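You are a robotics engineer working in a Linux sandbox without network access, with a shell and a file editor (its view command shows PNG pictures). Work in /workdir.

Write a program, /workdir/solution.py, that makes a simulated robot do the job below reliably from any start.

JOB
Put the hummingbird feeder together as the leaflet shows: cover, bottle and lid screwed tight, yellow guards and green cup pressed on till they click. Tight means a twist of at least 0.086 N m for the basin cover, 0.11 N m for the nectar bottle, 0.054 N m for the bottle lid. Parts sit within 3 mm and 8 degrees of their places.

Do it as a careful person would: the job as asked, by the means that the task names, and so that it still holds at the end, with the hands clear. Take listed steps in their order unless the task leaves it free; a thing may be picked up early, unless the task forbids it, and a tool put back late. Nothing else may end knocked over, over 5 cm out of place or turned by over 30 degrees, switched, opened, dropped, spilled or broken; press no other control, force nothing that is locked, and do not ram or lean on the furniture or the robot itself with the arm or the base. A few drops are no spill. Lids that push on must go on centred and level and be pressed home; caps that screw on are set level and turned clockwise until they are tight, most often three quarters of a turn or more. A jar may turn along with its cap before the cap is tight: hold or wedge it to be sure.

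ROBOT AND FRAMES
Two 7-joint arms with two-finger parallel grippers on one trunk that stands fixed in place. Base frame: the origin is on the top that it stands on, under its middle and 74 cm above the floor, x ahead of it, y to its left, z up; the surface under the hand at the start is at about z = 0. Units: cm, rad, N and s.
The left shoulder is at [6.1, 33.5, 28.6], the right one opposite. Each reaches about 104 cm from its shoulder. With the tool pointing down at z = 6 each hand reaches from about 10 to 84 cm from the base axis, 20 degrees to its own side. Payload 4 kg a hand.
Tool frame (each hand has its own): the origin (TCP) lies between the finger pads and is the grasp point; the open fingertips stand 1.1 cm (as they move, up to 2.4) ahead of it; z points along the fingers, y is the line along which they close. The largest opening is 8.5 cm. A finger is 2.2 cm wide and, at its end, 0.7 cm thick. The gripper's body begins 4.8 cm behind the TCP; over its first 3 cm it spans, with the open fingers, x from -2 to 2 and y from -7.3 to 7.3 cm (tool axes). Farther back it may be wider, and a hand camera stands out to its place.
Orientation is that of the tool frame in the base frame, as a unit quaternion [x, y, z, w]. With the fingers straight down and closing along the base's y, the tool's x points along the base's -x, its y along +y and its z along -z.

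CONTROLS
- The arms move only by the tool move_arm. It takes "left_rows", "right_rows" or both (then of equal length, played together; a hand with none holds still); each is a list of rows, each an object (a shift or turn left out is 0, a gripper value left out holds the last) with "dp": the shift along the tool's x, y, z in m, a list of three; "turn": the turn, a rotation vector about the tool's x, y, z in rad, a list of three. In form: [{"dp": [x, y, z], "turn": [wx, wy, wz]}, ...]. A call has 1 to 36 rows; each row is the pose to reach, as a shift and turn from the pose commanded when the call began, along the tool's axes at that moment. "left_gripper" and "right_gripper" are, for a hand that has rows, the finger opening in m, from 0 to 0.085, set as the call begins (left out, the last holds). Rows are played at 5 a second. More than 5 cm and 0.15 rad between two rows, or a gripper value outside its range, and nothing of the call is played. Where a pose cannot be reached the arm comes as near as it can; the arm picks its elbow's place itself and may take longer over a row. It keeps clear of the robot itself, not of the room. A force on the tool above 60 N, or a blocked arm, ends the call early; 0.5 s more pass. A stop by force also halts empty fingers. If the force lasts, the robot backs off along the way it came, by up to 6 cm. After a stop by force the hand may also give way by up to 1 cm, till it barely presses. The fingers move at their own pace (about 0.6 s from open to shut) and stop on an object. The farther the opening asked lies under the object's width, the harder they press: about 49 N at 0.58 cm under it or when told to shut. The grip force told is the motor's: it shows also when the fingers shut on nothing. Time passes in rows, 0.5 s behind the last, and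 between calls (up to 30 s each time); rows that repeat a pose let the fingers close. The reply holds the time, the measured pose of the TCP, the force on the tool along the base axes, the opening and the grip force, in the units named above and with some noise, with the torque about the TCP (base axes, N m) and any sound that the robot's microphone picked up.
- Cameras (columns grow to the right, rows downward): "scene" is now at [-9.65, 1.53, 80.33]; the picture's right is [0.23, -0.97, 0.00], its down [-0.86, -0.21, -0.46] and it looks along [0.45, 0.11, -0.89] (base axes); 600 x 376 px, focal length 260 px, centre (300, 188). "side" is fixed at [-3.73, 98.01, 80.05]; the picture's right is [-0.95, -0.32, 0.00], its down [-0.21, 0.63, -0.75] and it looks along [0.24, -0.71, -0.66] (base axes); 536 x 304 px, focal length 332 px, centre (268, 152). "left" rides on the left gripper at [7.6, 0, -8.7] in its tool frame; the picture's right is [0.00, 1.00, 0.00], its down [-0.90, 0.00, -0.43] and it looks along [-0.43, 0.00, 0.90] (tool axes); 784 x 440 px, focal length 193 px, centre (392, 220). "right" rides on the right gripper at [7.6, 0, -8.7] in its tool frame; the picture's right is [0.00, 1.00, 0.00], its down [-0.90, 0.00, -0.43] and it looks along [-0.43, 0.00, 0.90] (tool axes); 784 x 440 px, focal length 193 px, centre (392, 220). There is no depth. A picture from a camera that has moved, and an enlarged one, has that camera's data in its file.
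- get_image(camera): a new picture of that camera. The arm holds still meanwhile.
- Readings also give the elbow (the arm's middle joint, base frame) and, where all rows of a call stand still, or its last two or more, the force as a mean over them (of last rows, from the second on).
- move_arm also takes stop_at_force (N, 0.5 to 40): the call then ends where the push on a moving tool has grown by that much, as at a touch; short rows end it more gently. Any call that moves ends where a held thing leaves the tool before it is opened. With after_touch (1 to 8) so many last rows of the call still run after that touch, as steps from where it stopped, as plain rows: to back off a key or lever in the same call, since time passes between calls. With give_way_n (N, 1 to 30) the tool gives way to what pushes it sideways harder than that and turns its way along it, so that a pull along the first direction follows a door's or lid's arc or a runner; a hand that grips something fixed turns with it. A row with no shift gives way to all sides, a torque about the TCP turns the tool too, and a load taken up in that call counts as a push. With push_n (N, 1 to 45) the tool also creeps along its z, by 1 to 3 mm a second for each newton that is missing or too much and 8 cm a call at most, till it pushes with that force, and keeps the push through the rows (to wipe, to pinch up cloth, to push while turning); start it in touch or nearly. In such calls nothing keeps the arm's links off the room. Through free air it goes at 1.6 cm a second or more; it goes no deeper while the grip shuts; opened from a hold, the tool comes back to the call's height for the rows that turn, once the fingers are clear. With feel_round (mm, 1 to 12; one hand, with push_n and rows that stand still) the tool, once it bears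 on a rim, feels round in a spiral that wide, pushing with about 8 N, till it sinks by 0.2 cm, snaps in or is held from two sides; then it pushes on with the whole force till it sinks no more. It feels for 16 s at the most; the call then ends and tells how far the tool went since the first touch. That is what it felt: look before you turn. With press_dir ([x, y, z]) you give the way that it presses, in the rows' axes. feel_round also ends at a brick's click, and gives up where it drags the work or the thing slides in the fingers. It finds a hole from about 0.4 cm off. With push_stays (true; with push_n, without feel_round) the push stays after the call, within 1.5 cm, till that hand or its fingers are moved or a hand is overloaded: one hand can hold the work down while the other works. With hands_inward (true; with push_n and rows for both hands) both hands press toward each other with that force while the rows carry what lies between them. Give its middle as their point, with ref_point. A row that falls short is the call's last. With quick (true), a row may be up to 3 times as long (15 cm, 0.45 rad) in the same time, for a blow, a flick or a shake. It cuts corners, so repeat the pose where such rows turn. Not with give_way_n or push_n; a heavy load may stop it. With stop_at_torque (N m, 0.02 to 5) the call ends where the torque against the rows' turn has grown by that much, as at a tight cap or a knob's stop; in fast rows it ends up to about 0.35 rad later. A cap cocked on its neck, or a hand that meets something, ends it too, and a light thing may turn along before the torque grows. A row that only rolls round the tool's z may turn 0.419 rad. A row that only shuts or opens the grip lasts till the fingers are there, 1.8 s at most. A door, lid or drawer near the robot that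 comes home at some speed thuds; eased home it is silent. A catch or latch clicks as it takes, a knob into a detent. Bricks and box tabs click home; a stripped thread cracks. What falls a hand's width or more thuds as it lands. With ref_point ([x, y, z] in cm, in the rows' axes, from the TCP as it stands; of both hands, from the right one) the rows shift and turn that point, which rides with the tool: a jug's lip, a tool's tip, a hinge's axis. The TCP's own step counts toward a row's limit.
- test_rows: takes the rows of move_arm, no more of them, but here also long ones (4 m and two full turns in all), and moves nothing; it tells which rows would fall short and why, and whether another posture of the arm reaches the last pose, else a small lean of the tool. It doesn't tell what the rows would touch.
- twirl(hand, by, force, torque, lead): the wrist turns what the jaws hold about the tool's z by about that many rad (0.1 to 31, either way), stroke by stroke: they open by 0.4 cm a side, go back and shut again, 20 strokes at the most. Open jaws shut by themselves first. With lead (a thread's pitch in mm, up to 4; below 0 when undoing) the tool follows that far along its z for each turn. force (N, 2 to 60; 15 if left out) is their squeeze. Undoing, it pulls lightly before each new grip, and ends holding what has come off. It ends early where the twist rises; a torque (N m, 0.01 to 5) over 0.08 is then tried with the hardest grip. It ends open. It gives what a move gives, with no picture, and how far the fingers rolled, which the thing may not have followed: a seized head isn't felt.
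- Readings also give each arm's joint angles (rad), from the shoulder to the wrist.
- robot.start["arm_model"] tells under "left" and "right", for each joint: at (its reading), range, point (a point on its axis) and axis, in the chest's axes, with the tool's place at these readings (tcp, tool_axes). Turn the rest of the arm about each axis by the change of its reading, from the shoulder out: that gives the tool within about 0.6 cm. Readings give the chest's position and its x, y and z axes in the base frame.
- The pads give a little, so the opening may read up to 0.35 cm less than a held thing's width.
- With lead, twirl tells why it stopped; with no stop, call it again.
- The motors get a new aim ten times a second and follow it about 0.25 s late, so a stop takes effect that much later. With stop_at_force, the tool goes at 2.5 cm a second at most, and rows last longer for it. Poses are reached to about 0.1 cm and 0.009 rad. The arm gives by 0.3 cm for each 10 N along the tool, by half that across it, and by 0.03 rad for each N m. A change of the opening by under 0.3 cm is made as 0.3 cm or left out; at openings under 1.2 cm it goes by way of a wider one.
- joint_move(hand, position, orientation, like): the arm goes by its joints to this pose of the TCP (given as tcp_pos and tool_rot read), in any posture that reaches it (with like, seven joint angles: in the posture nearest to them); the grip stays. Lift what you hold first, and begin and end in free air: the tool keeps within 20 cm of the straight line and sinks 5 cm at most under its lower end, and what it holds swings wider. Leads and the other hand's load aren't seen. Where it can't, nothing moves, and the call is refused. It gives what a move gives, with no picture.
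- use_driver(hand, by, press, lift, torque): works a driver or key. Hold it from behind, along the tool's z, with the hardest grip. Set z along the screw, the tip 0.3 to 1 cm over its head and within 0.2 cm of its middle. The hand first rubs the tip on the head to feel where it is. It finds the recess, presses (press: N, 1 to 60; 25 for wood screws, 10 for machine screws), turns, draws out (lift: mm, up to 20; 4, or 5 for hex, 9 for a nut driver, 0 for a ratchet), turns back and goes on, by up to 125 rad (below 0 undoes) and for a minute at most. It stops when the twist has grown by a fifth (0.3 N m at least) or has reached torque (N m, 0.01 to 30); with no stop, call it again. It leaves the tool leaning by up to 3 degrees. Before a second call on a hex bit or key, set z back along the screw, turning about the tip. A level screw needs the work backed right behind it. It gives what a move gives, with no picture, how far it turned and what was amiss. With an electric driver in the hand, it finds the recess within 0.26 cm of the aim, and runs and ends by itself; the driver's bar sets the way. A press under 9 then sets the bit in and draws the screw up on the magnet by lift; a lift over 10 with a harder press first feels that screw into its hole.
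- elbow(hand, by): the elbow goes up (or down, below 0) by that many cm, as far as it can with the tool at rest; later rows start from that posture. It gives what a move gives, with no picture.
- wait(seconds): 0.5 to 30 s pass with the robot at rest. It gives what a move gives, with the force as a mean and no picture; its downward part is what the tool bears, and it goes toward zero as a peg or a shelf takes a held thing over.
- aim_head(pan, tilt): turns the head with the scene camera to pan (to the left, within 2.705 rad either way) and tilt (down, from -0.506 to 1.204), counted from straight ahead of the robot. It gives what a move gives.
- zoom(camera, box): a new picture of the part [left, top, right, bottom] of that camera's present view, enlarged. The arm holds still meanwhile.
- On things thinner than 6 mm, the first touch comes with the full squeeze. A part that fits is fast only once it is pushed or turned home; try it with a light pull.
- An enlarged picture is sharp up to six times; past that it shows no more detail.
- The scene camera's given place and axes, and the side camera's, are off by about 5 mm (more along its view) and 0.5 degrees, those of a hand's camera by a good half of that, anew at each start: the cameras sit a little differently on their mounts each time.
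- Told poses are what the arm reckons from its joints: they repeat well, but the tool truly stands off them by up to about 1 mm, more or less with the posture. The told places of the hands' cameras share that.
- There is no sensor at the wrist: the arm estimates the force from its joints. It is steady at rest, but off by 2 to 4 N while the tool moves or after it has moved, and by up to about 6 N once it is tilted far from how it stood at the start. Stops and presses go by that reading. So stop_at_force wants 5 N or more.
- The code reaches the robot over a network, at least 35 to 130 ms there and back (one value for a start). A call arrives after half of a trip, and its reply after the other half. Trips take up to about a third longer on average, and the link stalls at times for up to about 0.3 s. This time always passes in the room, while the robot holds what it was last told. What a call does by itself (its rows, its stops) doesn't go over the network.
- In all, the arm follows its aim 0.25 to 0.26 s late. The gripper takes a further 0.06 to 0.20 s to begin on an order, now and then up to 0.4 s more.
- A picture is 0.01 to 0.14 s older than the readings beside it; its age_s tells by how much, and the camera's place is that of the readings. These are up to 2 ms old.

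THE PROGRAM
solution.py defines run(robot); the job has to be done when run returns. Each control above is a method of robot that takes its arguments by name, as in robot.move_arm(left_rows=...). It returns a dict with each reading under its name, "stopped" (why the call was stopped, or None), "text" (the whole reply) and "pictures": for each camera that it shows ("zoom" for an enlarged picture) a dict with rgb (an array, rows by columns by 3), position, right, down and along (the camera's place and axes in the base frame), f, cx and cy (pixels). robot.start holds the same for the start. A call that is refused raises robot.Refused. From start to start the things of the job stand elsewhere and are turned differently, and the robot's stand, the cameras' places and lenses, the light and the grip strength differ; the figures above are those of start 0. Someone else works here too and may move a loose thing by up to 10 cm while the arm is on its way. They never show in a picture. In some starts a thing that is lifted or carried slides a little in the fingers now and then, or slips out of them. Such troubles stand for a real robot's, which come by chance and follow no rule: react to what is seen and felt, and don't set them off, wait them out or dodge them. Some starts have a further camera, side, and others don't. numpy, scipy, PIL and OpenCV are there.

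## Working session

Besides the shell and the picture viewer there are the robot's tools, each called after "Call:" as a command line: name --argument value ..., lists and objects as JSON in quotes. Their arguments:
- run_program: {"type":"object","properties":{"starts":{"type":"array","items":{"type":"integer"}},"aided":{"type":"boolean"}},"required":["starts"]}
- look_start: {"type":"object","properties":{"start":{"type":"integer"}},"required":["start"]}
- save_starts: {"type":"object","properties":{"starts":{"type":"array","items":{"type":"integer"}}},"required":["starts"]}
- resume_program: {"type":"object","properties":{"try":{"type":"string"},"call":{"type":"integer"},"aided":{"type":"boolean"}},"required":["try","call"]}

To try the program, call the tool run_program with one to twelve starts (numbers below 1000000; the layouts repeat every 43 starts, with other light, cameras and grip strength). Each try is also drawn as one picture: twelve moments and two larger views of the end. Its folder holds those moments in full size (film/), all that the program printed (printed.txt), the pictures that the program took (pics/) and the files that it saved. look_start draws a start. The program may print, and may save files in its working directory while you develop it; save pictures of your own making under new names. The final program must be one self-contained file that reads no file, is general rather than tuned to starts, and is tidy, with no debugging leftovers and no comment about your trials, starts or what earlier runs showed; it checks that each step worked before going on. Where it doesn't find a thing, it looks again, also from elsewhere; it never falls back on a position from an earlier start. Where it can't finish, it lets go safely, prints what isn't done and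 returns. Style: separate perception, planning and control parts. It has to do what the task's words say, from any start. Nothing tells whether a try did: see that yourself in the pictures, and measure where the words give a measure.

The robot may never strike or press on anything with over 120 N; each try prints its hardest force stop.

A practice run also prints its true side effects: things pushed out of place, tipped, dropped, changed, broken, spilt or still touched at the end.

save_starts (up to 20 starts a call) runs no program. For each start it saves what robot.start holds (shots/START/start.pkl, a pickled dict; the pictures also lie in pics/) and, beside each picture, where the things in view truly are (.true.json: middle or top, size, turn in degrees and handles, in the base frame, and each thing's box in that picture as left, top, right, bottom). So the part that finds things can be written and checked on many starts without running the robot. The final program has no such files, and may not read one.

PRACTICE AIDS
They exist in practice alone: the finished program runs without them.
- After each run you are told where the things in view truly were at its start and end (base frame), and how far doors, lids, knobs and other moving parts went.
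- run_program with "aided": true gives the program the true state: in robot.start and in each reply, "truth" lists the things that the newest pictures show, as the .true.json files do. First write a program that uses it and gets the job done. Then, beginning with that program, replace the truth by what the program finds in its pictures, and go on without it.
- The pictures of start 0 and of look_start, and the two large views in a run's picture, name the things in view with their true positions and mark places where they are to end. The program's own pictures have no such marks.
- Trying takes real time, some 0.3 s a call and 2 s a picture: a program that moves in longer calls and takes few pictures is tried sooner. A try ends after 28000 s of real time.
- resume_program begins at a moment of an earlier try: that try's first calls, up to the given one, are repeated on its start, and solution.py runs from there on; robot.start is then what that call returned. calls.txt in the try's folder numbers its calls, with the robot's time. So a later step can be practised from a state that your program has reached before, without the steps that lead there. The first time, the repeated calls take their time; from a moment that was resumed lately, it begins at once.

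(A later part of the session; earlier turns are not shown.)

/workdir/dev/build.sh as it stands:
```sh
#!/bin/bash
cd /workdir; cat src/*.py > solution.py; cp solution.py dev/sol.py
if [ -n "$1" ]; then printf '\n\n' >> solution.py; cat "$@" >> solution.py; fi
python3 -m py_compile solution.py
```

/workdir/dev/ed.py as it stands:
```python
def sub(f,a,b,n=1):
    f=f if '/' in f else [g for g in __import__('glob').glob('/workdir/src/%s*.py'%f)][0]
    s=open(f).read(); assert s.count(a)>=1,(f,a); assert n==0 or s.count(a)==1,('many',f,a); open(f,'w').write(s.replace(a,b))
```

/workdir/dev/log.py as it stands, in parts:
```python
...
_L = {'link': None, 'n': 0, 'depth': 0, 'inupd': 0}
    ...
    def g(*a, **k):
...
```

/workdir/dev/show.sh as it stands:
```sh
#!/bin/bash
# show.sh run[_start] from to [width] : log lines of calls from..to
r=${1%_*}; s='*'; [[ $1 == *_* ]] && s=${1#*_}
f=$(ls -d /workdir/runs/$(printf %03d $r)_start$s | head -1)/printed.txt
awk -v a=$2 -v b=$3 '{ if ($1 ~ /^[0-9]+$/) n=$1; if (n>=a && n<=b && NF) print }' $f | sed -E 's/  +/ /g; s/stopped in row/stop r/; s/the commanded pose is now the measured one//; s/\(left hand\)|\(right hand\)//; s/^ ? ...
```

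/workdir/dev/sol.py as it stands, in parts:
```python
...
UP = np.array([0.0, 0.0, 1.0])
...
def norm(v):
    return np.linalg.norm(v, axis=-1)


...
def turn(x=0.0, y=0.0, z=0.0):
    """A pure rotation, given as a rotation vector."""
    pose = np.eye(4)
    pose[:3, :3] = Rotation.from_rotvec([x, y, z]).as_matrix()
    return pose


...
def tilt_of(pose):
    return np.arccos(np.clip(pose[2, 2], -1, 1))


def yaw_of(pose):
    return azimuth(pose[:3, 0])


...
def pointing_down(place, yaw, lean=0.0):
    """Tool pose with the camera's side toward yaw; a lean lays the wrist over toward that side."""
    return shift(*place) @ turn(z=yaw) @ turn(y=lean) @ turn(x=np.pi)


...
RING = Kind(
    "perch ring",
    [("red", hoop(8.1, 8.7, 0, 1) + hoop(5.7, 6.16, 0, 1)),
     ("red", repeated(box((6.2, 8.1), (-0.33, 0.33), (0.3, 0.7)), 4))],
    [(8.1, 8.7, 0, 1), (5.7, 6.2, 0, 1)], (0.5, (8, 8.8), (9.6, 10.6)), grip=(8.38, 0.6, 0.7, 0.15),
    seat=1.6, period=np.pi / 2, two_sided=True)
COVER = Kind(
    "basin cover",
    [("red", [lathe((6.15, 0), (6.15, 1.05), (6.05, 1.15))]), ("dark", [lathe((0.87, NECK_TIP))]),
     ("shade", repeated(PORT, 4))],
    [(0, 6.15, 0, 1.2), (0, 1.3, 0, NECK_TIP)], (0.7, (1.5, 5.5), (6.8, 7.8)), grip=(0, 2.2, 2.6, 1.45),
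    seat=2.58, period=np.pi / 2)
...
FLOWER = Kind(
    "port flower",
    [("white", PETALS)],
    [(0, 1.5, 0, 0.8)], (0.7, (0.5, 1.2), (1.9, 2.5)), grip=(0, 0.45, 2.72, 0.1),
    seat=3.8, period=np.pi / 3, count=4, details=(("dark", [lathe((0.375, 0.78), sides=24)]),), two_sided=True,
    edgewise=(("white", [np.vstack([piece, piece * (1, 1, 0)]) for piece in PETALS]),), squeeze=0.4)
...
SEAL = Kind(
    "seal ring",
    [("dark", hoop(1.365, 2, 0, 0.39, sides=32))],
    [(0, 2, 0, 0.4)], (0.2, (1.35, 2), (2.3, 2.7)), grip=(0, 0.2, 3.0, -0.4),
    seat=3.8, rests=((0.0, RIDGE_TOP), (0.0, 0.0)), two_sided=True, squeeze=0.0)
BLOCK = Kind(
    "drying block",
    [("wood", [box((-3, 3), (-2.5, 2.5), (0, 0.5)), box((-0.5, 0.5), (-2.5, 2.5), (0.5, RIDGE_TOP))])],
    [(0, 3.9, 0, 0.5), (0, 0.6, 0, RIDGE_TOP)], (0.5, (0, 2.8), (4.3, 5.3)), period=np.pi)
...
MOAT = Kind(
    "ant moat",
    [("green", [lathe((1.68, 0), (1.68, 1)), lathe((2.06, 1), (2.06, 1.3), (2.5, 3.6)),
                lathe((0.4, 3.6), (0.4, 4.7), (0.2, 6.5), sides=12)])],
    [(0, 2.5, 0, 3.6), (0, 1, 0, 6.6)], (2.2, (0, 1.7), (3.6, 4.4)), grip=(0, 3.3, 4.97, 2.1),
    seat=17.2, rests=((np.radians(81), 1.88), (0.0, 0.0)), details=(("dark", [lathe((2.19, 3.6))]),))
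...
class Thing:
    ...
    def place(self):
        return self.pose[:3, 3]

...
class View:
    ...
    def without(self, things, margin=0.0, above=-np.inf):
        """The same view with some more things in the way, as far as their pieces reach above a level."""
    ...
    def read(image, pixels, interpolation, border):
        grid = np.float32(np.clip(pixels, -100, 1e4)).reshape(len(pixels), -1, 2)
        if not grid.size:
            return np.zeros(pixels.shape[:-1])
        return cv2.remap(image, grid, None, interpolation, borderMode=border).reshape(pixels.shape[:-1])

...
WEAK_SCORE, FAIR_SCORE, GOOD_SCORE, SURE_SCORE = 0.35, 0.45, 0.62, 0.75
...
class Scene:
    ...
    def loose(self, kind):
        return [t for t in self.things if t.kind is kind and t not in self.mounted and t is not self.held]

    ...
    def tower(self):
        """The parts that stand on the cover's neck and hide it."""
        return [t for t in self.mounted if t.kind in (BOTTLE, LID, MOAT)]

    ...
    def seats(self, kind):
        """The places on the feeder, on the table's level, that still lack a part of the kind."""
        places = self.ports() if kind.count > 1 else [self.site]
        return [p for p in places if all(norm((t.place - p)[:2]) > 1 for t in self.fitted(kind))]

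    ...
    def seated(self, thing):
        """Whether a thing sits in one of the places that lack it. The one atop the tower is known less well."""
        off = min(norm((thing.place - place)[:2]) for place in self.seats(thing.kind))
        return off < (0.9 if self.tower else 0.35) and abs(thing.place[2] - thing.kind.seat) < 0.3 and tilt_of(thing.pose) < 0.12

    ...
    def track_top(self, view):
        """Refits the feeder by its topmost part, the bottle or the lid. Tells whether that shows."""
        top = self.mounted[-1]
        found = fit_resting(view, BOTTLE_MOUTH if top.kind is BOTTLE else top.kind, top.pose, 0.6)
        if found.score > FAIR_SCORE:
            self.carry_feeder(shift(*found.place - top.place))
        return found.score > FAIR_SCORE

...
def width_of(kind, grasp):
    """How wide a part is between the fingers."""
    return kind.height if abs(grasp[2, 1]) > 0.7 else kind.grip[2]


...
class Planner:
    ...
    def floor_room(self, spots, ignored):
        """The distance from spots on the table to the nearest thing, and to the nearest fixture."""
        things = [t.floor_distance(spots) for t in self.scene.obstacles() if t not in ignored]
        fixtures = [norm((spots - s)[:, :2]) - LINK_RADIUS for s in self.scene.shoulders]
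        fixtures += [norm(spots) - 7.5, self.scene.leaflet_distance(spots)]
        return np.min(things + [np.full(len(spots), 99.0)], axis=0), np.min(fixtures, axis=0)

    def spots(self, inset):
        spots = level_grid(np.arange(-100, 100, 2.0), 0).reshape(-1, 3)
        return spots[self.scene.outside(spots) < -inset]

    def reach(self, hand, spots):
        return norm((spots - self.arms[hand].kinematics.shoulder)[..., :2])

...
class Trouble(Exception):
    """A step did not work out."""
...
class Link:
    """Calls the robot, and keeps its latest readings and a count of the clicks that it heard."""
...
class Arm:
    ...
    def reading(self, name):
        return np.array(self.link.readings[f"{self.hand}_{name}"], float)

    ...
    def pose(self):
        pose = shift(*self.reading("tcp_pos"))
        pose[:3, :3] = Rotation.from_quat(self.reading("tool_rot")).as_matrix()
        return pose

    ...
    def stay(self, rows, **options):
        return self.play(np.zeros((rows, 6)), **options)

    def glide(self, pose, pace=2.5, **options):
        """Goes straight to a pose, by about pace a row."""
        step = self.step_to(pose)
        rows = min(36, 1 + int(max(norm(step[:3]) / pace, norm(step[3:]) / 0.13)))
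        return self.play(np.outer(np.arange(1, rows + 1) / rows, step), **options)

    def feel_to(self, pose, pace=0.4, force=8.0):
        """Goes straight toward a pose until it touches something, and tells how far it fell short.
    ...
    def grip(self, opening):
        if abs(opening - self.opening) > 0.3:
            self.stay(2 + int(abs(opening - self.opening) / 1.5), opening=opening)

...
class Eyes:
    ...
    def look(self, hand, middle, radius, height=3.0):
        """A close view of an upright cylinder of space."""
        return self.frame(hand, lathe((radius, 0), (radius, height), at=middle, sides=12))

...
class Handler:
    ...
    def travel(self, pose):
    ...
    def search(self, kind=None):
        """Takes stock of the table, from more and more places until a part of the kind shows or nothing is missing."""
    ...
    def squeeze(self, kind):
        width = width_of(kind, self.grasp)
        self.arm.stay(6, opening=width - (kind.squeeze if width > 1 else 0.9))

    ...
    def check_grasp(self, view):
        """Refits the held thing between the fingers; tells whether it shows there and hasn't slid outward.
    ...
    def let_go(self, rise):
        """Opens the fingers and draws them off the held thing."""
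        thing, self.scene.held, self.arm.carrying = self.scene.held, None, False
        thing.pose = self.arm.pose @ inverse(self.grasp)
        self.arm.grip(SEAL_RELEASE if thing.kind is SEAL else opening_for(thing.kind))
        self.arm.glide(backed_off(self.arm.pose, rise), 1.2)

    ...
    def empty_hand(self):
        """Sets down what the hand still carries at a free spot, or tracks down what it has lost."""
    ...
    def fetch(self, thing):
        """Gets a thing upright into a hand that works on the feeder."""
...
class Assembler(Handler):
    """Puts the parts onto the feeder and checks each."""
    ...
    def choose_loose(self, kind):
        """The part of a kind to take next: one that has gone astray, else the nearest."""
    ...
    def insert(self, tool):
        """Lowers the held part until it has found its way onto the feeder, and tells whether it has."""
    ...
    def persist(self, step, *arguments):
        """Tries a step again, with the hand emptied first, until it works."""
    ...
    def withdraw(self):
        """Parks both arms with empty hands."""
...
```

```bash
cd /workdir && dev/show.sh 68_80 355 392 175; echo; dev/show.sh 68_80 455 470 175; for a in "70_119 74 79" "70_119 121 126" "70_133 70 88"; do echo == $a; dev/show.sh $a 170 | grep -E "ring|TROUBLE"; done
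```

```text
355 < likely_spots [[40.9,-15.9,0.2],[52.4,6.3,2.3],[50.6,6.7,2.3],[46.7,6.5,4.7]] 
356 . l J [40.4,-6.82,10.19] F [-1.7,-1.2,1.2] Tz 0.01 w 0.0 g 35.1 
358 . l J [32.65,-19.97,10.12] F [-0.4,0.4,1.0] Tz 0.05 w 0.0 g 34.3 
359 < examine ring [ 40.98 -15.82] z0.00 y0 t0.0 s0.83 TRUE [40.9,-15.6] y165.0 t0 z[0.0,0.4] 
359 < track_down None ring [ 40.98 -15.82] z0.00 y0 t0.0 s0.94 TRUE [40.9,-15.6] y165.0 t0 z[0.0,0.4] (1.6s cpu)
359 < next_move Move(left c2.0 lean0 goal None) 
360 . l 5r {gripper: 0.049} [32.78,-19.96,10.23] F [0.2,0.4,1.4] Tz 0.03 w 4.95 g 0.0 
361 . l J [41.02,-15.84,8.19] F [-0.6,-1.4,1.1] Tz 0.04 w 4.95 g 0.0 
361 > confirm ring [ 40.98 -15.82] z0.00 y0 t0.0 s0.94 TRUE [40.9,-15.6] y165.0 t0 z[0.0,0.4]
362 < update 
 block [ 43.47 -10.98] z0.00 y4 t0.0 s1.28 TRUE [43.4,-10.9] y-176.0 t0 z[0.0,1.3]
 ring [ 40.97 -15.78] z0.00 y0 t0.0 s0.94 TRUE [40.9,-15.6] y165.0 t0 z[0.0,0.4] missing [] 
362 < next_move Move(left c1.5 lean0 goal None) 
362 > close_on ring [ 40.97 -15.78] z0.00 y0 t0.0 s0.94 TRUE [40.9,-15.6] y165.0 t0 z[0.0,0.4] P([ 0. -0. 2.16] y60)
363 . l 1r [40.93,-15.75,8.15] F [-0.7,-0.2,0.4] Tz 0.09 w 4.95 g 0.0 
364 . l 9r {saf: 12} [41.03,-15.89,3.76] F [-0.5,1.2,1.7] Tz 0.04 w 4.95 g 0.1 
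365 . l 5r {saf: 10} [40.94,-15.66,2.16] F [-1.0,0.2,1.8] Tz 0.17 w 4.95 g 0.1 
366 . l 6r {gripper: 0.03} [41.0,-15.74,2.41] F [0.6,-0.4,3.9] Tz 0.08 w 3.05 g 2.2 
367 . l 5r [40.88,-15.74,7.94] F [-1.3,-1.2,-0.7] Tz -0.09 w 2.95 g 0.1 
368 < fit_held ring [ 40.87 -15.78] z5.53 y0 t0.2 s0.03 TRUE [41.0,-15.8] y166.0 t0 z[0.0,0.4] in tool [-0.05 0. 2.41] was [-0.05 -0. 2.41] rot [-0. -0. 0.] 
368 < fit_held ring [ 40.88 -15.75] z5.40 y0 t0.2 s0.05 TRUE [41.0,-15.8] y166.0 t0 z[0.0,0.4] in tool [-0.02 -0. 2.54] was [-0.05 -0. 2.41] rot [0. 0. 0.] 
368 !! TROUBLE close_on the seal ring slipped out of the fingers
368 > empty_hand
369 . l 3r {gripper: 0.045} [40.89,-15.73,7.9] F [-1.0,-0.8,-1.0] Tz -0.07 w 4.47 g 0.1 
370 . l 3r [40.94,-15.76,10.96] F [-0.6,-0.8,-0.5] Tz -0.05 w 4.47 g 0.0 
370 > track_down ring [ 40.87 -15.78] z5.53 y0 t0.2 s0.94 TRUE [41.0,-15.8] y166.0 t0 z[0.0,0.4]
371 . l J [35.86,-3.39,22.01] F [-0.6,-1.5,0.7] Tz -0.03 w 4.47 g 0.0 
373 . l J [35.86,-28.18,21.95] F [0.7,1.3,-1.0] Tz 0.04 w 4.47 g 0.1 
374 < likely_spots [[41.1,-16.0,0.2],[22.4,-3.9,4.3],[51.6,3.2,5.1],[48.1,4.1,5.9]] 
375 . l J [32.1,-16.52,10.18] F [-1.5,-1.6,0.3] Tz 0.07 w 4.47 g 0.0 
377 . l J [45.22,-24.13,10.16] F [-1.6,-0.1,0.3] Tz 0.07 w 4.47 g 0.0 
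378 < examine ring [ 41.14 -15.8 ] z0.00 y60 t0.0 s0.68 TRUE [41.0,-15.8] y166.0 t0 z[0.0,0.4] 
378 < track_down None ring [ 41.14 -15.8 ] z0.00 y60 t0.0 s0.94 TRUE [41.0,-15.8] y166.0 t0 z[0.0,0.4] (1.5s cpu)
378 > mount seal ring
378 > fetch ring [ 41.14 -15.8 ] z0.00 y60 t0.0 s0.94 TRUE [41.0,-15.8] y166.0 t0 z[0.0,0.4]
378 < next_move Move(left c3.7 lean0 goal None) 
379 . l 2r {gripper: 0.049} [45.19,-24.14,10.2] F [-1.7,-0.1,0.3] Tz 0.07 w 4.88 g 0.0 
380 . l J [41.15,-15.79,8.25] F [-0.2,-1.5,0.2] Tz 0.07 w 4.88 g 0.1 
380 > confirm ring [ 41.14 -15.8 ] z0.00 y60 t0.0 s0.94 TRUE [41.0,-15.8] y166.0 t0 z[0.0,0.4]
381 < update 
 block [ 43.46 -10.96] z0.00 y4 t0.0 s1.28 TRUE [43.4,-10.9] y-176.0 t0 z[0.0,1.3]
 ring [ 41.05 -15.9 ] z0.00 y60 t0.0 s0.94 TRUE [41.0,-15.8] y166.0 t0 z[0.0,0.4] missing [] 
381 < next_move Move(left c3.4 lean0 goal None) 
381 > close_on ring [ 41.05 -15.9 ] z0.00 y60 t0.0 s0.94 TRUE [41.0,-15.8] y166.0 t0 z[0.0,0.4] P([-0. 0. 2.16] y0)
382 . l 1r [41.01,-15.89,8.06] F [0.4,-1.3,0.6] Tz 0.14 w 4.88 g 0.0 
383 . l 9r {saf: 12} [41.04,-15.91,3.75] F [-1.0,2.1,1.9] Tz 0.17 w 4.88 g 0.1 
384 . l 4r {saf: 10} [41.09,-15.95,2.18] F [-1.3,1.1,0.6] Tz 0.19 w 4.88 g 0.1 
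385 . l 6r {gripper: 0.03} [41.14,-16.02,2.42] F [-0.3,-0.6,4.1] Tz 0.08 w 3.05 g 2.4 
386 . l 5r [41.02,-15.81,7.92] F [-0.8,-0.3,-2.2] Tz 0.0 w 2.95 g 0.0 
387 < fit_held ring [ 41.08 -15.68] z5.50 y60 t0.6 s0.05 TRUE [41.1,-15.8] y165.0 t0 z[0.0,0.4] in tool [0.15 0. 2.42] was [ 0.06 -0. 2.42] rot [-0. -0. 0.] 
387 < fit_held ring [ 41.04 -15.74] z5.36 y60 t0.6 s0.06 TRUE [41.1,-15.8] y165.0 t0 z[0.0,0.4] in tool [ 0.08 -0. 2.56] was [ 0.06 -0. 2.42] rot [ 0. -0. 0.] 
387 !! TROUBLE close_on the seal ring slipped out of the fingers
387 > empty_hand
388 . l 3r {gripper: 0.045} [41.03,-15.83,7.9] F [-0.9,-0.4,-2.0] Tz 0.0 w 4.47 g 0.1 
389 . l 3r [41.05,-15.84,10.98] F [-0.9,0.2,-1.3] Tz 0.04 w 4.47 g 0.1 
389 > track_down ring [ 41.03 -15.76] z5.50 y60 t0.6 s0.94 TRUE [41.1,-15.8] y165.0 t0 z[0.0,0.4]
390 . l J [36.01,-3.37,22.03] F [-0.5,-0.8,0.5] Tz -0.08 w 4.47 g 0.0 
392 . l J [36.05,-28.17,21.99] F [0.3,2.1,0.4] Tz 0.15 w 4.47 g 0.1 

455 . l 2r {gripper: 0.049} [45.68,-24.09,10.18] F [-1.3,0.9,-0.7] Tz 0.06 w 4.95 g 0.0 
456 . l J [41.6,-15.02,8.36] F [1.5,-0.5,1.6] Tz -0.07 w 4.95 g 0.0 
456 > confirm ring [ 41.56 -15.69] z0.00 y0 t0.0 s0.94 TRUE [41.4,-15.6] y165.0 t0 z[0.0,0.4]
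457 < update 
 block [ 43.44 -11.01] z0.00 y4 t0.0 s1.28 TRUE [43.4,-10.9] y-176.0 t0 z[0.0,1.3]
 ring [ 41.5 -15.78] z0.00 y0 t0.0 s0.94 TRUE [41.4,-15.6] y165.0 t0 z[0.0,0.4] missing [] 
457 < next_move Move(left c11.9 lean0 goal None) 
458 . l J [41.46,-15.8,8.11] F [-1.2,1.3,0.6] Tz 0.05 w 4.95 g 0.0 
458 > confirm ring [ 41.5 -15.78] z0.00 y0 t0.0 s0.94 TRUE [41.4,-15.6] y165.0 t0 z[0.0,0.4]
459 < update 
 block [ 43.45 -10.99] z0.00 y4 t0.0 s1.28 TRUE [43.4,-10.9] y-176.0 t0 z[0.0,1.3]
 ring [ 41.5 -15.76] z0.00 y0 t0.0 s0.94 TRUE [41.4,-15.6] y165.0 t0 z[0.0,0.4] missing [] 
459 < next_move Move(left c11.8 lean0 goal None) 
459 > close_on ring [ 41.5 -15.76] z0.00 y0 t0.0 s0.94 TRUE [41.4,-15.6] y165.0 t0 z[0.0,0.4] P([0. 0. 2.16] y75)
460 . l 1r [41.59,-15.79,8.23] F [-0.7,-0.2,-0.7] Tz 0.01 w 4.95 g 0.0 
461 . l 9r {saf: 12} [41.46,-15.67,3.7] F [-0.9,0.8,2.1] Tz 0.17 w 4.95 g 0.1 
462 . l 4r {saf: 10} [41.48,-15.76,2.18] F [-1.1,-0.8,3.6] Tz 0.18 w 4.95 g 0.1 
463 . l 6r {gripper: 0.03} [41.49,-15.87,2.4] F [-0.8,0.6,4.6] Tz 0.08 w 3.0 g 1.5 
464 . l 5r [41.49,-15.73,7.96] F [0.7,1.1,-0.8] Tz -0.16 w 3.0 g 1.5 
464 > line_up
465 . l J [41.52,-15.68,11.03] F [-1.4,0.1,-2.0] Tz -0.1 w 3.0 g 1.1 
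466 . l J [54.81,8.67,9.42] F [-1.9,1.0,-0.2] Tz 0.02 w 3.0 g 1.1 
466 > sight_feeder
467 < track_feeder True cover [52.79 12.36] z2.58 y75 t0.0 s1.80 TRUE [52.7,12.2] y-15.0 t0 z[2.6,5.5] best 0.95 
467 < fit_held ring [54.77 8.78] z7.03 y45 t0.2 s1.00 TRUE [54.7,8.7] y-150.0 t0 z[7.0,7.5] in tool [0.12 0.03 2.39] was [ 0.13 -0. 2.4 ] rot [-0.01 -0.08 -0. ] 
467 < fit_held ring [54.72 8.87] z7.21 y45 t0.2 s1.00 TRUE [54.7,8.7] y-150.0 t0 z[7.0,7.5] in tool [0.22 0.03 2.21] was [ 0.13 -0. 2.4 ] rot [-0.01 -0.14 0. ] 
467 < line_up P([52.83 12.24 2.39] y120) 
467 > insert P([52.83 12.24 2.39] y120)
468 . l 2r [52.81,12.16,9.43] F [0.7,0.8,1.7] Tz 0.06 w 3.0 g 1.0 
469 . l 2r [52.84,12.26,8.17] F [-0.6,1.6,2.3] Tz 0.17 w 3.0 g 1.4 
470 . l 2r [52.86,12.26,7.82] F [-1.5,0.4,2.5] Tz 0.19 w 3.0 g 1.3 
== 70_119 74 79
79 < examine ring [31.78 12. ] z1.81 y-0 t0.0 s0.58 TRUE [31.9,12.0] y-136.0 t0 z[1.6,2.6] (2.6s cpu)
79 < track_down None ring [31.78 12. ] z1.81 y-0 t0.0 s1.71 TRUE [31.9,12.0] y-136.0 t0 z[1.6,2.6] (3.8s cpu)
79 !! TROUBLE inspect the perch ring doesnt sit in its place
79 > mount perch ring
79 > fetch ring [31.78 12. ] z1.81 y-0 t0.0 s1.71 TRUE [31.9,12.0] y-136.0 t0 z[1.6,2.6]
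== 70_119 121 126
126 < examine ring [31.01 12.1 ] z2.83 y-133 t16.1 s0.56 TRUE [31.2,12.0] y-178.0 t16 z[-0.4,6.7] (2.6s cpu)
126 < track_down None ring [31.01 12.1 ] z2.83 y-133 t16.1 s1.71 TRUE [31.2,12.0] y-178.0 t16 z[-0.4,6.7] (3.7s cpu)
126 !! TROUBLE inspect the perch ring doesnt sit in its place
126 > mount perch ring
126 > fetch ring [31.01 12.1 ] z2.83 y-133 t16.1 s1.71 TRUE [31.2,12.0] y-178.0 t16 z[-0.4,6.7]
== 70_133 70 88
70 < fit_held ring [43.42 -0.27] z5.04 y15 t1.8 s0.67 TRUE [43.1,-0.2] y152.0 t0 z[4.9,6.0] in tool [ 0.01 -8.39 2.58] was [ 0.02 -8.38 2.63] rot [ 0.32 -1.58 -0.39] 
70 < fit_held ring [43.42 -0.27] z5.04 y15 t1.9 s0.68 TRUE [43.1,-0.2] y152.0 t0 z[4.9,6.0] in tool [ 0.01 -8.39 2.58] was [ 0.02 -8.38 2.63] rot [ 0.31 -1.63 -0.4 ] 
77 > inspect ring [50.12 -2.07] z1.60 y16 t0.0 s1.66 TRUE [49.9,-2.0] y152.0 t0 z[1.6,2.6]
78 < fit_seated ring [49.84 -1.98] z1.60 y18 t0.0 s0.60 TRUE [49.9,-2.0] y152.0 t0 z[1.6,2.6] 
78 > track_down ring [49.84 -1.98] z1.60 y18 t0.0 s1.66 TRUE [49.9,-2.0] y152.0 t0 z[1.6,2.6]
88 < examine ring [49.93 -1.99] z1.72 y-163 t0.0 s0.63 TRUE [49.9,-2.0] y152.0 t0 z[1.6,2.6] (2.5s cpu)
88 < track_down None ring [49.93 -1.99] z1.72 y-163 t0.0 s1.66 TRUE [49.9,-2.0] y152.0 t0 z[1.6,2.6] (3.7s cpu)
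88 !! TROUBLE inspect the perch ring doesnt sit in its place
88 > mount perch ring
88 > fetch ring [49.93 -1.99] z1.72 y-163 t0.0 s1.66 TRUE [49.9,-2.0] y152.0 t0 z[1.6,2.6]
```

```bash
cd /workdir && python3 - <<'EOF'
import re,glob
for f in sorted(glob.glob('runs/0[567][0-9]_start*/printed.txt')):
    L=open(f).read().split('\n'); run=f[6:-12].replace('_start','_'); out=[]
    for i,l in enumerate(L):
        if re.search(r'> close_on ring .* z0.00 .*z\[\S+, 0.4\]',l):
            blk='\n'.join(L[i+1:i+9]); g=re.search(r"gripper': 0.03\} \[\S+ \S+ (\S+)\] F \[\S+ \S+ (\S+)\].* w (\S+) g (\S+)",blk)
            out.append(('FAIL' if re.search('TROUBLE close_on',blk) or 'track_down' in blk else 'ok')+(str(g.groups()).replace("'",'').replace(' ','') if g else ''))
        m=re.search(r'fit_seated ring .* s(\S+) TRUE .* t(\d+) z\[(\S+), (\S+)\]',l)
        if m and float(m[3])<3 and float(m[4])-float(m[3])>0.9 and abs((float(m[4])+float(m[3]))/2-4.3)>0.7 and (int(m[2])>1 or float(m[1])<0.62 or abs(float(m[3])-1.6)>0.15): print('   RING',run,m.groups())
    if out: print(run,*out)
EOF
```

```text
60_5 FAIL FAIL ok ok
66_15 FAIL(2.74,9.0,3.02,2.0) FAIL(2.75,8.4,3.02,1.5) FAIL(2.67,6.7,3.02,0.3)
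66_26 FAIL(2.74,6.9,3.05,0.8) ok(2.4,2.5,2.83,2.4)
66_40 FAIL(2.72,4.2,3.0,0.1) FAIL(2.76,2.4,3.0,0.1) ok(2.37,0.8,3.04,1.1)
68_80 FAIL(2.41,3.9,3.05,2.2) FAIL(2.42,4.1,3.05,2.4) FAIL(2.42,3.2,3.05,2.5) FAIL(2.42,2.5,3.05,2.5) FAIL(2.41,3.9,3.05,2.7) ok(2.4,4.6,3.0,1.5)
   RING 69_119 ('0.60', '0', '1.6', '2.6')
   RING 69_122 ('0.57', '0', '1.6', '2.6')
   RING 69_129 ('0.53', '0', '1.6', '2.6')
   RING 69_131 ('0.60', '0', '1.6', '2.6')
   RING 70_119 ('0.53', '0', '1.6', '2.6')
   RING 70_119 ('0.38', '16', '-0.4', '6.7')
   RING 70_133 ('0.60', '0', '1.6', '2.6')
```

```bash
cd /workdir && cat > /tmp/e.py <<'EOF'
import sys; sys.path.insert(0,"dev")
from ed import sub
sub('35', '''        """Whether a thing sits in one of the places that lack it. The one atop the tower is known less well."""
        off = min(norm((thing.place - place)[:2]) for place in self.seats(thing.kind))
        return off < (0.9 if self.tower else 0.35) and abs(thing.place[2] - thing.kind.seat) < 0.3 and tilt_of(thing.pose) < 0.12
''', '''        """Whether a thing sits in one of the places that lack it.
        In a single view, a small part that has stayed too high shows only by seeming a little off."""
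        off = min(norm((thing.place - place)[:2]) for place in self.seats(thing.kind))
        level = abs(thing.place[2] - thing.kind.seat) < 0.3 and tilt_of(thing.pose) < 0.12
        return level and off < (0.75 if thing.examined or thing.kind is MOAT else 0.35)
''')
sub('60', '''        if found.score < GOOD_SCORE or not scene.seated(thing):''', '''        if found.score < (FAIR_SCORE if kind is RING else GOOD_SCORE) or not scene.seated(thing):''')
sub('20', '''It counts as examined while it lies as it was seen from two sides."""''', '''It counts as examined while it lies as it was seen from two sides.
    doubts tells how often it was put back because it looked wrong between the fingers."""''')
sub('20', '''    examined: bool = False
''', '''    examined: bool = False
    doubts: int = 0
''')
sub('55', '''        A white flower may barely show against the table, and is too thin to slide far."""''',
'''        A white flower may barely show against the table, and is too thin to slide far.
        A fault that shows in one fresh grip after another is more likely one of the light, so it needs ever more proof."""''')
sub('55', '''(loose.score > firm.score - 0.03)''', '''(loose.score > firm.score - 0.03 + 0.12 * thing.doubts)''')
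sub('55', '''        return thing.kind is FLOWER or found.score > FAIR_SCORE and slid < 0.33''',
'''        return thing.kind is FLOWER or found.score > FAIR_SCORE - 0.1 * thing.doubts and slid < 0.33''')
sub('60', '''        if tower and not scene.track_top(view.without([thing], 0.01)):
            raise Trouble(f"the top of the {tower[-1].kind.name} doesn't show")
        red = [t for t in scene.mounted if t.kind.colour == thing.kind.colour == "red"]
        if not self.check_grasp(view.without(red, 0.004)):
            raise Trouble(f"the {thing.kind.name} isn't where it was between the fingers")
        if tilt_of(self.grasp @ turn(x=np.pi)) > 0.06:
            raise Trouble(f"the {thing.kind.name} has tipped in the fingers")
''', '''        if tower and not scene.track_top(view.without([thing], 0.01)):
            raise Trouble(f"the top of the {tower[-1].kind.name} doesn't show")
        red = [t for t in scene.mounted if t.kind.colour == thing.kind.colour == "red"]
        if not self.check_grasp(view.without(red, 0.004)) or tilt_of(self.grasp @ turn(x=np.pi)) > 0.06 + 0.01 * thing.doubts:
            thing.doubts += 1
            raise Trouble(f"the {thing.kind.name} has slid or tipped in the fingers")
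''')
EOF
python3 /tmp/e.py
cat > dev/e_seal2.py <<'EOF'

def _run(robot):
    A = Assembler(Link(robot)); A.persist(A.begin)
    seal = A.choose_loose(SEAL); A.fetch(seal); arm = A.arm
    sc = A.scene; spots = A.planner.spots(6); room = np.minimum(*A.planner.floor_room(spots, [seal]))
    cost = np.maximum(9 - room, 0) + 0.1 * np.abs(A.planner.reach(arm.hand, spots) - 45); spot = spots[np.argmin(cost)]
    yaw0 = yaw_of(arm.pose); A.travel(pointing_down(spot + 8 * UP, yaw0)); arm.glide(pointing_down(spot + 2.6 * UP, yaw0)); A.let_go(6)
    V = dict(base=(2.16, 3.0, 1.2, 0), tight=(2.16, 2.5, 1.2, 0), wide=(2.16, 3.35, 1.2, 0), slow=(2.16, 3.0, 0.2, 0), deep=(1.85, 3.0, 1.2, 0), high=(2.33, 3.0, 1.2, 0), steps=(2.16, 3.0, 1.2, 1), vtight=(2.16, 1.8, 1.2, 0))
    res = {k: '' for k in V}
    for rep in range(4):
        for name, (z, w, pace, steps) in V.items():
            arm.grip(4.9); A.eyes.look(arm.hand, spot, 8)
            t = [t for t in A.link.readings['truth'] if t['name'] == 'seal ring']
            if not t: res[name] += '?'; continue
            spot = np.array([*t[0]['centre'][:2], 0]); yaw = yaw0 + 0.15 * (rep - 1.5)
            arm.glide(pointing_down(spot + 5 * UP, yaw)); arm.feel_to(pointing_down(spot + z * UP, yaw), 0.4, 14)
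            if steps:
                for o in (4.2, 3.8, 3.4): arm.stay(2, opening=o)
            arm.stay(6, opening=w)
            arm.glide(pointing_down(spot + 3.5 * UP, yaw), pace); arm.glide(pointing_down(spot + 8 * UP, yaw), 1.2)
            A.eyes.look(arm.hand, spot, 8)
            t = [t for t in A.link.readings['truth'] if t['name'] == 'seal ring']
            ok = t and t[0]['centre'][2] > 3
            res[name] += ('+%.1f ' % (arm.pose[2, 3] - t[0]['centre'][2]) if ok else '- ')
            if ok: arm.glide(pointing_down(spot + 2.6 * UP, yaw), 1.2); arm.grip(4.9); arm.glide(pointing_down(spot + 8 * UP, yaw))
    _L['res'] = res
_run2 = run
def run(robot):
    _run2(robot); print(_L.get('res'))
EOF
sed -i 's/print(. . \* 2200); //' dev/log.py; tail -4 dev/log.py; dev/build.sh dev/log.py dev/e_seal2.py
```

```text
def run(robot):
    try: _run(robot)
    except Exception: print(_tb.format_exc()[-1500:])
    print('END calls', _L['n'], 't', _L['link'].readings['t'], 'mounted', len(_L['asm'].scene.mounted))
```

```bash
cd /workdir && sed -i "s/^    print('END calls'/    print(' ' * 2200); print('END calls'/" dev/log.py && dev/build.sh dev/log.py dev/e_seal2.py
```

```text
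(no output)
```

Call:
run_program --starts '[80,40]' --aided true

```text
start 80: the program ran to its end; ended at 429 s after 326 calls; force stops 0; side effects: none; picture: runs/073_start80/film.png
truly, at the start (base frame, cm): feeder basin middle [52.3, 12.2, 1.7], turned 3.0 degrees; perch ring middle [71.4, 9.2, 0.5], turned 102.0 degrees; port flower middle [61.9, -6.7, 0.4], turned -112.0 degrees; port flower middle [54.1, -11.7, 0.4], turned 92.0 degrees; port flower middle [16.8, -22.3, 0.4], turned 68.0 degrees; port flower middle [20.1, 5.4, 0.4], turned -112.0 degrees; seal ring middle [43.5, -10.4, 1.5], turned 179.0 degrees; basin cover middle [100.8, 8.3, 1.5], turned -51.0 degrees; bee guard middle [35.5, 10.5, 0.7], turned -57.0 degrees; bee guard middle [38.0, -21.2, 0.7], turned -175.0 degrees; bee guard middle [49.3, -15.7, 0.7], turned -59.0 degrees; nectar bottle middle [20.9, -13.4, 2.6], turned -162.0 degrees; bottle lid middle [39.1, 2.0, 1.2], turned 95.0 degrees; ant moat middle [18.4, -3.6, 2.4], turned 148.0 degrees; drying block middle [43.5, -10.4, 0.7], turned 179.0 degrees; leaflet middle [78.9, -25.7, 13.3], turned 177.0 degrees
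truly, at the end (base frame, cm): feeder basin middle [52.3, 12.2, 1.7], turned 3.0 degrees; perch ring middle [71.4, 9.2, 0.5], turned 102.0 degrees; port flower middle [61.9, -6.7, 0.4], turned -112.0 degrees; port flower middle [54.1, -11.7, 0.4], turned 92.0 degrees; port flower middle [16.8, -22.3, 0.4], turned 68.0 degrees; port flower middle [20.1, 5.4, 0.4], turned -112.0 degrees; seal ring middle [47.3, 28.7, 0.2], turned -153.0 degrees; basin cover middle [100.8, 8.3, 1.5], turned -51.0 degrees; nectar bottle middle [20.9, -13.4, 2.6], turned -162.0 degrees; bottle lid middle [39.1, 2.0, 1.2], turned 95.0 degrees; ant moat middle [18.4, -3.6, 2.4], turned 148.0 degrees; drying block middle [43.5, -10.4, 0.7], turned 179.0 degrees
 28.73, 8.05] F [0.9, 0.2, 1.4] Tz -0.11 w 4.88 g 0.1 q3,7 0.016 1.272 
                                                                                                                                                                                                                                                                                                                                                                                                                                                                                                                                                                                                                                                                                                                                                                                                                                                                                                                                                                                                                                                                                                                                                                                                                                                                                                                                                                                                                                                                                                                                                                                                                                        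                                                                                                                                                                                                                                                                                                                                                                                                                                                                                                                                                                                                                                                
END calls 326 t 428.9 mounted 0
{'base': '- +2.3 - - ', 'tight': '+2.3 +2.2 +2.2 +2.3 ', 'wide': '- - - - ', 'slow': '- +1.6 - - ', 'deep': '- - - - ', 'high': '- - - - ', 'steps': '- - - - ', 'vtight': '+2.3 +2.3 +2.3 +2.3 '}

start 40: the program ran to its end; ended at 427 s after 334 calls; force stops 0; side effects: none; picture: runs/073_start40/film.png
truly, at the start (base frame, cm): feeder basin middle [49.6, -10.4, 1.7], turned 2.0 degrees; perch ring middle [67.3, 9.6, 0.5], turned 23.0 degrees; port flower middle [30.8, 0.9, 0.4], turned -113.0 degrees; port flower middle [37.5, -10.8, 0.4], turned -113.0 degrees; port flower middle [13.3, 11.4, 0.4], turned -60.0 degrees; port flower middle [46.9, 11.1, 0.4], turned -112.0 degrees; seal ring middle [41.7, -21.6, 1.5], turned -166.0 degrees; basin cover middle [95.1, -5.7, 1.5], turned 8.0 degrees; bee guard middle [19.2, -26.1, 0.7], turned -39.0 degrees; bee guard middle [14.6, -2.0, 0.7], turned 1.0 degrees; bee guard middle [38.3, 0.0, 0.7], turned 10.0 degrees; bee guard middle [51.4, 1.2, 0.7], turned -57.0 degrees; nectar bottle middle [41.1, 11.3, 2.6], turned 118.0 degrees; bottle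 lid middle [41.1, -33.4, 1.2], turned -112.0 degrees; ant moat middle [28.1, 15.5, 2.4], turned 12.0 degrees; drying block middle [41.7, -21.6, 0.7], turned -166.0 degrees
truly, at the end (base frame, cm): feeder basin middle [49.6, -10.4, 1.7], turned 2.0 degrees; perch ring middle [67.3, 9.6, 0.5], turned 23.0 degrees; port flower middle [30.8, 0.9, 0.4], turned -113.0 degrees; port flower middle [37.5, -10.8, 0.4], turned -113.0 degrees; port flower middle [13.3, 11.4, 0.4], turned -60.0 degrees; port flower middle [46.9, 11.1, 0.4], turned -112.0 degrees; seal ring middle [22.0, -6.2, 0.2], turned -138.0 degrees; basin cover middle [95.1, -5.7, 1.5], turned 8.0 degrees; bee guard middle [14.6, -2.0, 0.7], turned 1.0 degrees; nectar bottle middle [41.1, 11.3, 2.6], turned 118.0 degrees; bottle lid middle [41.1, -33.4, 1.2], turned -112.0 degrees; ant moat middle [28.1, 15.5, 2.4], turned 12.0 degrees; drying block middle [41.7, -21.6, 0.7], turned -166.0 degrees
-6.29, 8.07] F [-1.8, 0.3, -0.6] Tz -0.18 w 4.92 g 0.0 q3,7 0.0 -0.086 
                                                                                                                                                                                                                                                                                                                                                                                                                                                                                                                                                                                                                                                                                                                                                                                                                                                                                                                                                                                                                                                                                                                                                                                                                                                                                                                                                                                                 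                                                                                                                                                                                                                                                                                                                                                                                                                                                                                                                                                                                                                                                                                                                                                                                                                                                                                       
END calls 334 t 426.9 mounted 0
{'base': '- +2.1 - +2.2 ', 'tight': '+2.3 +2.2 +2.2 +2.2 ', 'wide': '- - - - ', 'slow': '- - - - ', 'deep': '- - - - ', 'high': '- - - - ', 'steps': '- - - - ', 'vtight': '+2.2 +2.2 +2.2 +2.3 '}
```

```bash
cd /workdir; cat dev/e_seal.py | cut -c1-220
```

```text
def _tr(name='seal ring'):
    return [t for t in _L['link'].readings['truth'] if t['name'] == name][0]
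def _state(A):
    t, c = _tr(), _tr('basin cover')
    d = A.arm.pose[:3, :3].T @ np.append(np.subtract(t['centre'][:2], c['centre'][:2]), 0)
    return min(t['tilt'], 180 - t['tilt']), np.mean(t['foot_top_z']) - 0.2, d
def _st(A, grip=True):
    tilt, z, d = _state(A)
    return '[%st%d z%.1f %.1f,%.1f]' % ('w%.1f g%.0f ' % (A.arm.opening, A.arm.reading('grasp_force')) if grip else '', tilt, z, d[0], d[1])
def _seated(A):
    tilt, z, d = _state(A); return tilt < 4 and z < 3.95 and norm(d) < 0.4
_Z = np.eye(6)[2]
def _wobble_down(A):
    arm = A.arm
    arm.play([(0.16 * np.sin(i * np.pi / 2 + 0), 0, 0.035 * i, 0, 0, 0) for i in range(1, 13)])
    arm.feel_to(A.at_height(arm.pose, SEAL.seat + 0.45), 0.2, 5)
def _r1(A, log):
    arm = A.arm; arm.glide(A.at_height(arm.pose, 5.45), 0.25); arm.carrying = False; log(_st(A))
    arm.stay(4, opening=4.2); log(_st(A))
def _r2(A, log):
    arm = A.arm; arm.glide(A.at_height(arm.pose, 5.4), 0.25); arm.carrying = False; log(_st(A))
    for opening in (3.45, 3.8):
        arm.stay(4, opening=opening); log(_st(A))
        if arm.reading('grasp_force') > 5 or arm.opening > opening + 0.2: _wobble_down(A); log(_st(A)); return
def _r3(A, log):
    arm = A.arm; arm.glide(A.at_height(arm.pose, 5.4), 0.25); arm.carrying = False; log(_st(A))
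    arm.play([(0.12 * np.sin(i * np.pi / 2), 0, 0.02 * i, 0, 0, 0) for i in range(1, 9)], opening=3.75); log(_st(A))
    if arm.reading('grasp_force') > 5 or arm.opening > 3.9: _wobble_down(A); log(_st(A))
_RECIPES = [_r1, _r2, _r3]
_LIFTS = [(2.9, 0.15), (2.9, 1.4), (2.4, 0.3), (3.3, 0.1)]; _V = [0]
def _lift_off(A, seal, log, to_block):
    arm, sc = A.arm, A.scene
    tool = pointing_down(sc.site + (3.86 + tip_reach(4)) * UP, yaw_of(arm.pose))
    arm.grip(4.6); A.travel(shift(z=3) @ tool); arm.glide(shift(z=1) @ tool); arm.feel_to(tool); op, pace = _LIFTS[_V[0] % len(_LIFTS)]; arm.stay(4, opening=op)
    arm.glide(shift(z=2.8) @ tool, pace); arm.stay(2)
    t = _tr(); z = np.mean(t['foot_top_z']) - 0.2
    if z < 6: log('LIFTFAIL%d' % (_V[0] % len(_LIFTS)) + _st(A)); _V[0] += 1; arm.grip(4.6); return False
    seal.pose = standing(t['centre'], yaw_of(seal.pose), z); A.grasp = inverse(seal.pose) @ arm.pose; sc.held = seal
    if to_block:
        b = sc.loose(BLOCK)[0]; place = b.place + RIDGE_TOP * UP
        tool = min((over_seat(place, A.grasp, yaw_of(b.pose) + k * np.pi / 2) for k in range(4)), key=lambda p: norm(arm.step_to(p)[3:]))
        A.travel(shift(z=4) @ tool); arm.glide(shift(z=1) @ tool); arm.glide(shift(z=0.0) @ tool, 0.3)
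        A.let_go(6); seal.pose = standing(place, 0, place[2])
    return True
def _run(robot):
    A = Assembler(Link(robot))
    A.persist(A.begin); A.persist(A.place_basin)
    for kind in (RING, COVER): A.persist(A.mount, kind)
    seal = A.choose_loose(SEAL); res = []; sc = A.scene; bad = 0
    def log(s): res[-1] += s + ' '
    for trial in range(36):
        if bad > 7: break
        res.append('%d ' % trial)
        try:
            if not (sc.held and A.holds(SEAL)):
                if sc.held: A.let_go(4)
                if seal not in sc.things or bad: 
                    sc.things += [seal] * (seal not in sc.things); t = _tr(); seal.pose = standing(t['centre']); A.track_down(seal)
                if _seated(A): bad = 0 if _lift_off(A, seal, log, False) else bad + 1; continue
                if norm((seal.middle - sc.site)[:2]) < 1.3: A.level_seal(seal); A.let_go(4.5); log('LEV' + _st(A, 0)); bad += 1; continue
                log('from z%.1f' % seal.place[2]); A.fetch(seal)
            bad = 0; r = _RECIPES[trial % len(_RECIPES)]; log(r.__name__)
            A.slip_seal_on = lambda: r(A, log)
            A.insert(A.line_up() @ shift(*0.06 * heading(trial * 2.4)))
            A.let_go(4.5); log('OK' if _seated(A) else '=' + _st(A, 0))
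            for _ in range(2):
                if not _seated(A):
                    seal.pose = standing(sc.site, 0, 3.8); A.track_down(seal)
                    if norm((seal.middle - sc.site)[:2]) > 1.3: raise Trouble('off')
                    A.level_seal(seal); A.let_go(4.5); log('LEV ' + ('OK' if _seated(A) else _st(A, 0)))
            if not (_seated(A) and _lift_off(A, seal, log, trial % 2 == 0)): bad += 1
        except Trouble as e:
            log('trouble %s' % str(e)[:40]); bad += 1
    _L['troubles'] = []; print('RESULTS\n' + '\n'.join(res)); print(' ' * 1500)
```

```bash
cd /workdir && cat > /tmp/e.py <<'EOF'
import sys; sys.path.insert(0,"dev")
from ed import sub
sub('20', 'two_sided=True, squeeze=0.0)', 'two_sided=True, squeeze=0.5)')
sub('20', '''    def come_to_rest(self):''', '''    @property
    def on_block(self):
        return self.kind is SEAL and not self.astray and self.place[2] > 1

    def come_to_rest(self):''')
sub('45', "elif kind is SEAL and not thing.astray and thing.place[2] > 1 and scene.loose(BLOCK):", "elif thing.on_block and scene.loose(BLOCK):")
sub('55', '''            self.squeeze(kind)
''', '''            self.squeeze(thing)
''')
sub('55', '''    def squeeze(self, kind):
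        width = width_of(kind, self.grasp)
        self.arm.stay(6, opening=width - (kind.squeeze if width > 1 else 0.9))
''', '''    def squeeze(self, thing):
        """Shuts the fingers on a thing. On its block the seal needs less, as the pads reach well under it."""
        width = width_of(thing.kind, self.grasp)
        self.arm.stay(6, opening=width - (thing.kind.squeeze * (not thing.on_block) if width > 1 else 0.9))
''')
sub('55', '''        widest = 2 * kind.radius if kind is SEAL and width > 1 else width
        return max(width - 0.3, 0.1) < self.arm.opening < widest + 0.35 and self.arm.reading("grasp_force") > 0.35''',
'''        least, most = (width - kind.squeeze, 2 * kind.radius) if kind is SEAL and width > 1 else (width, width)
        return max(least - 0.3, 0.1) < self.arm.opening < most + 0.35 and self.arm.reading("grasp_force") > 0.35''')
sub('60', "self.squeeze(thing.kind)", "self.squeeze(thing)")
EOF
python3 /tmp/e.py
cat > dev/e_seal3.py <<'EOF'

def _run(robot):
    A = Assembler(Link(robot)); A.persist(A.begin); A.persist(A.place_basin)
    for kind in (RING, COVER): A.persist(A.mount, kind)
    def lay():
        seal = A.choose_loose(SEAL); A.fetch(seal); A.empty_hand()
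    A.persist(lay); _L['troubles'] = []; n = _L['n']
    A.persist(A.mount, SEAL); A.withdraw()
    _L['res'] = (_L['n'] - n, _L['troubles'])
_run2 = run
def run(robot):
    _run2(robot); print(_L.get('res'))
EOF
dev/build.sh dev/log.py dev/e_seal3.py
```

```text
(no output)
```

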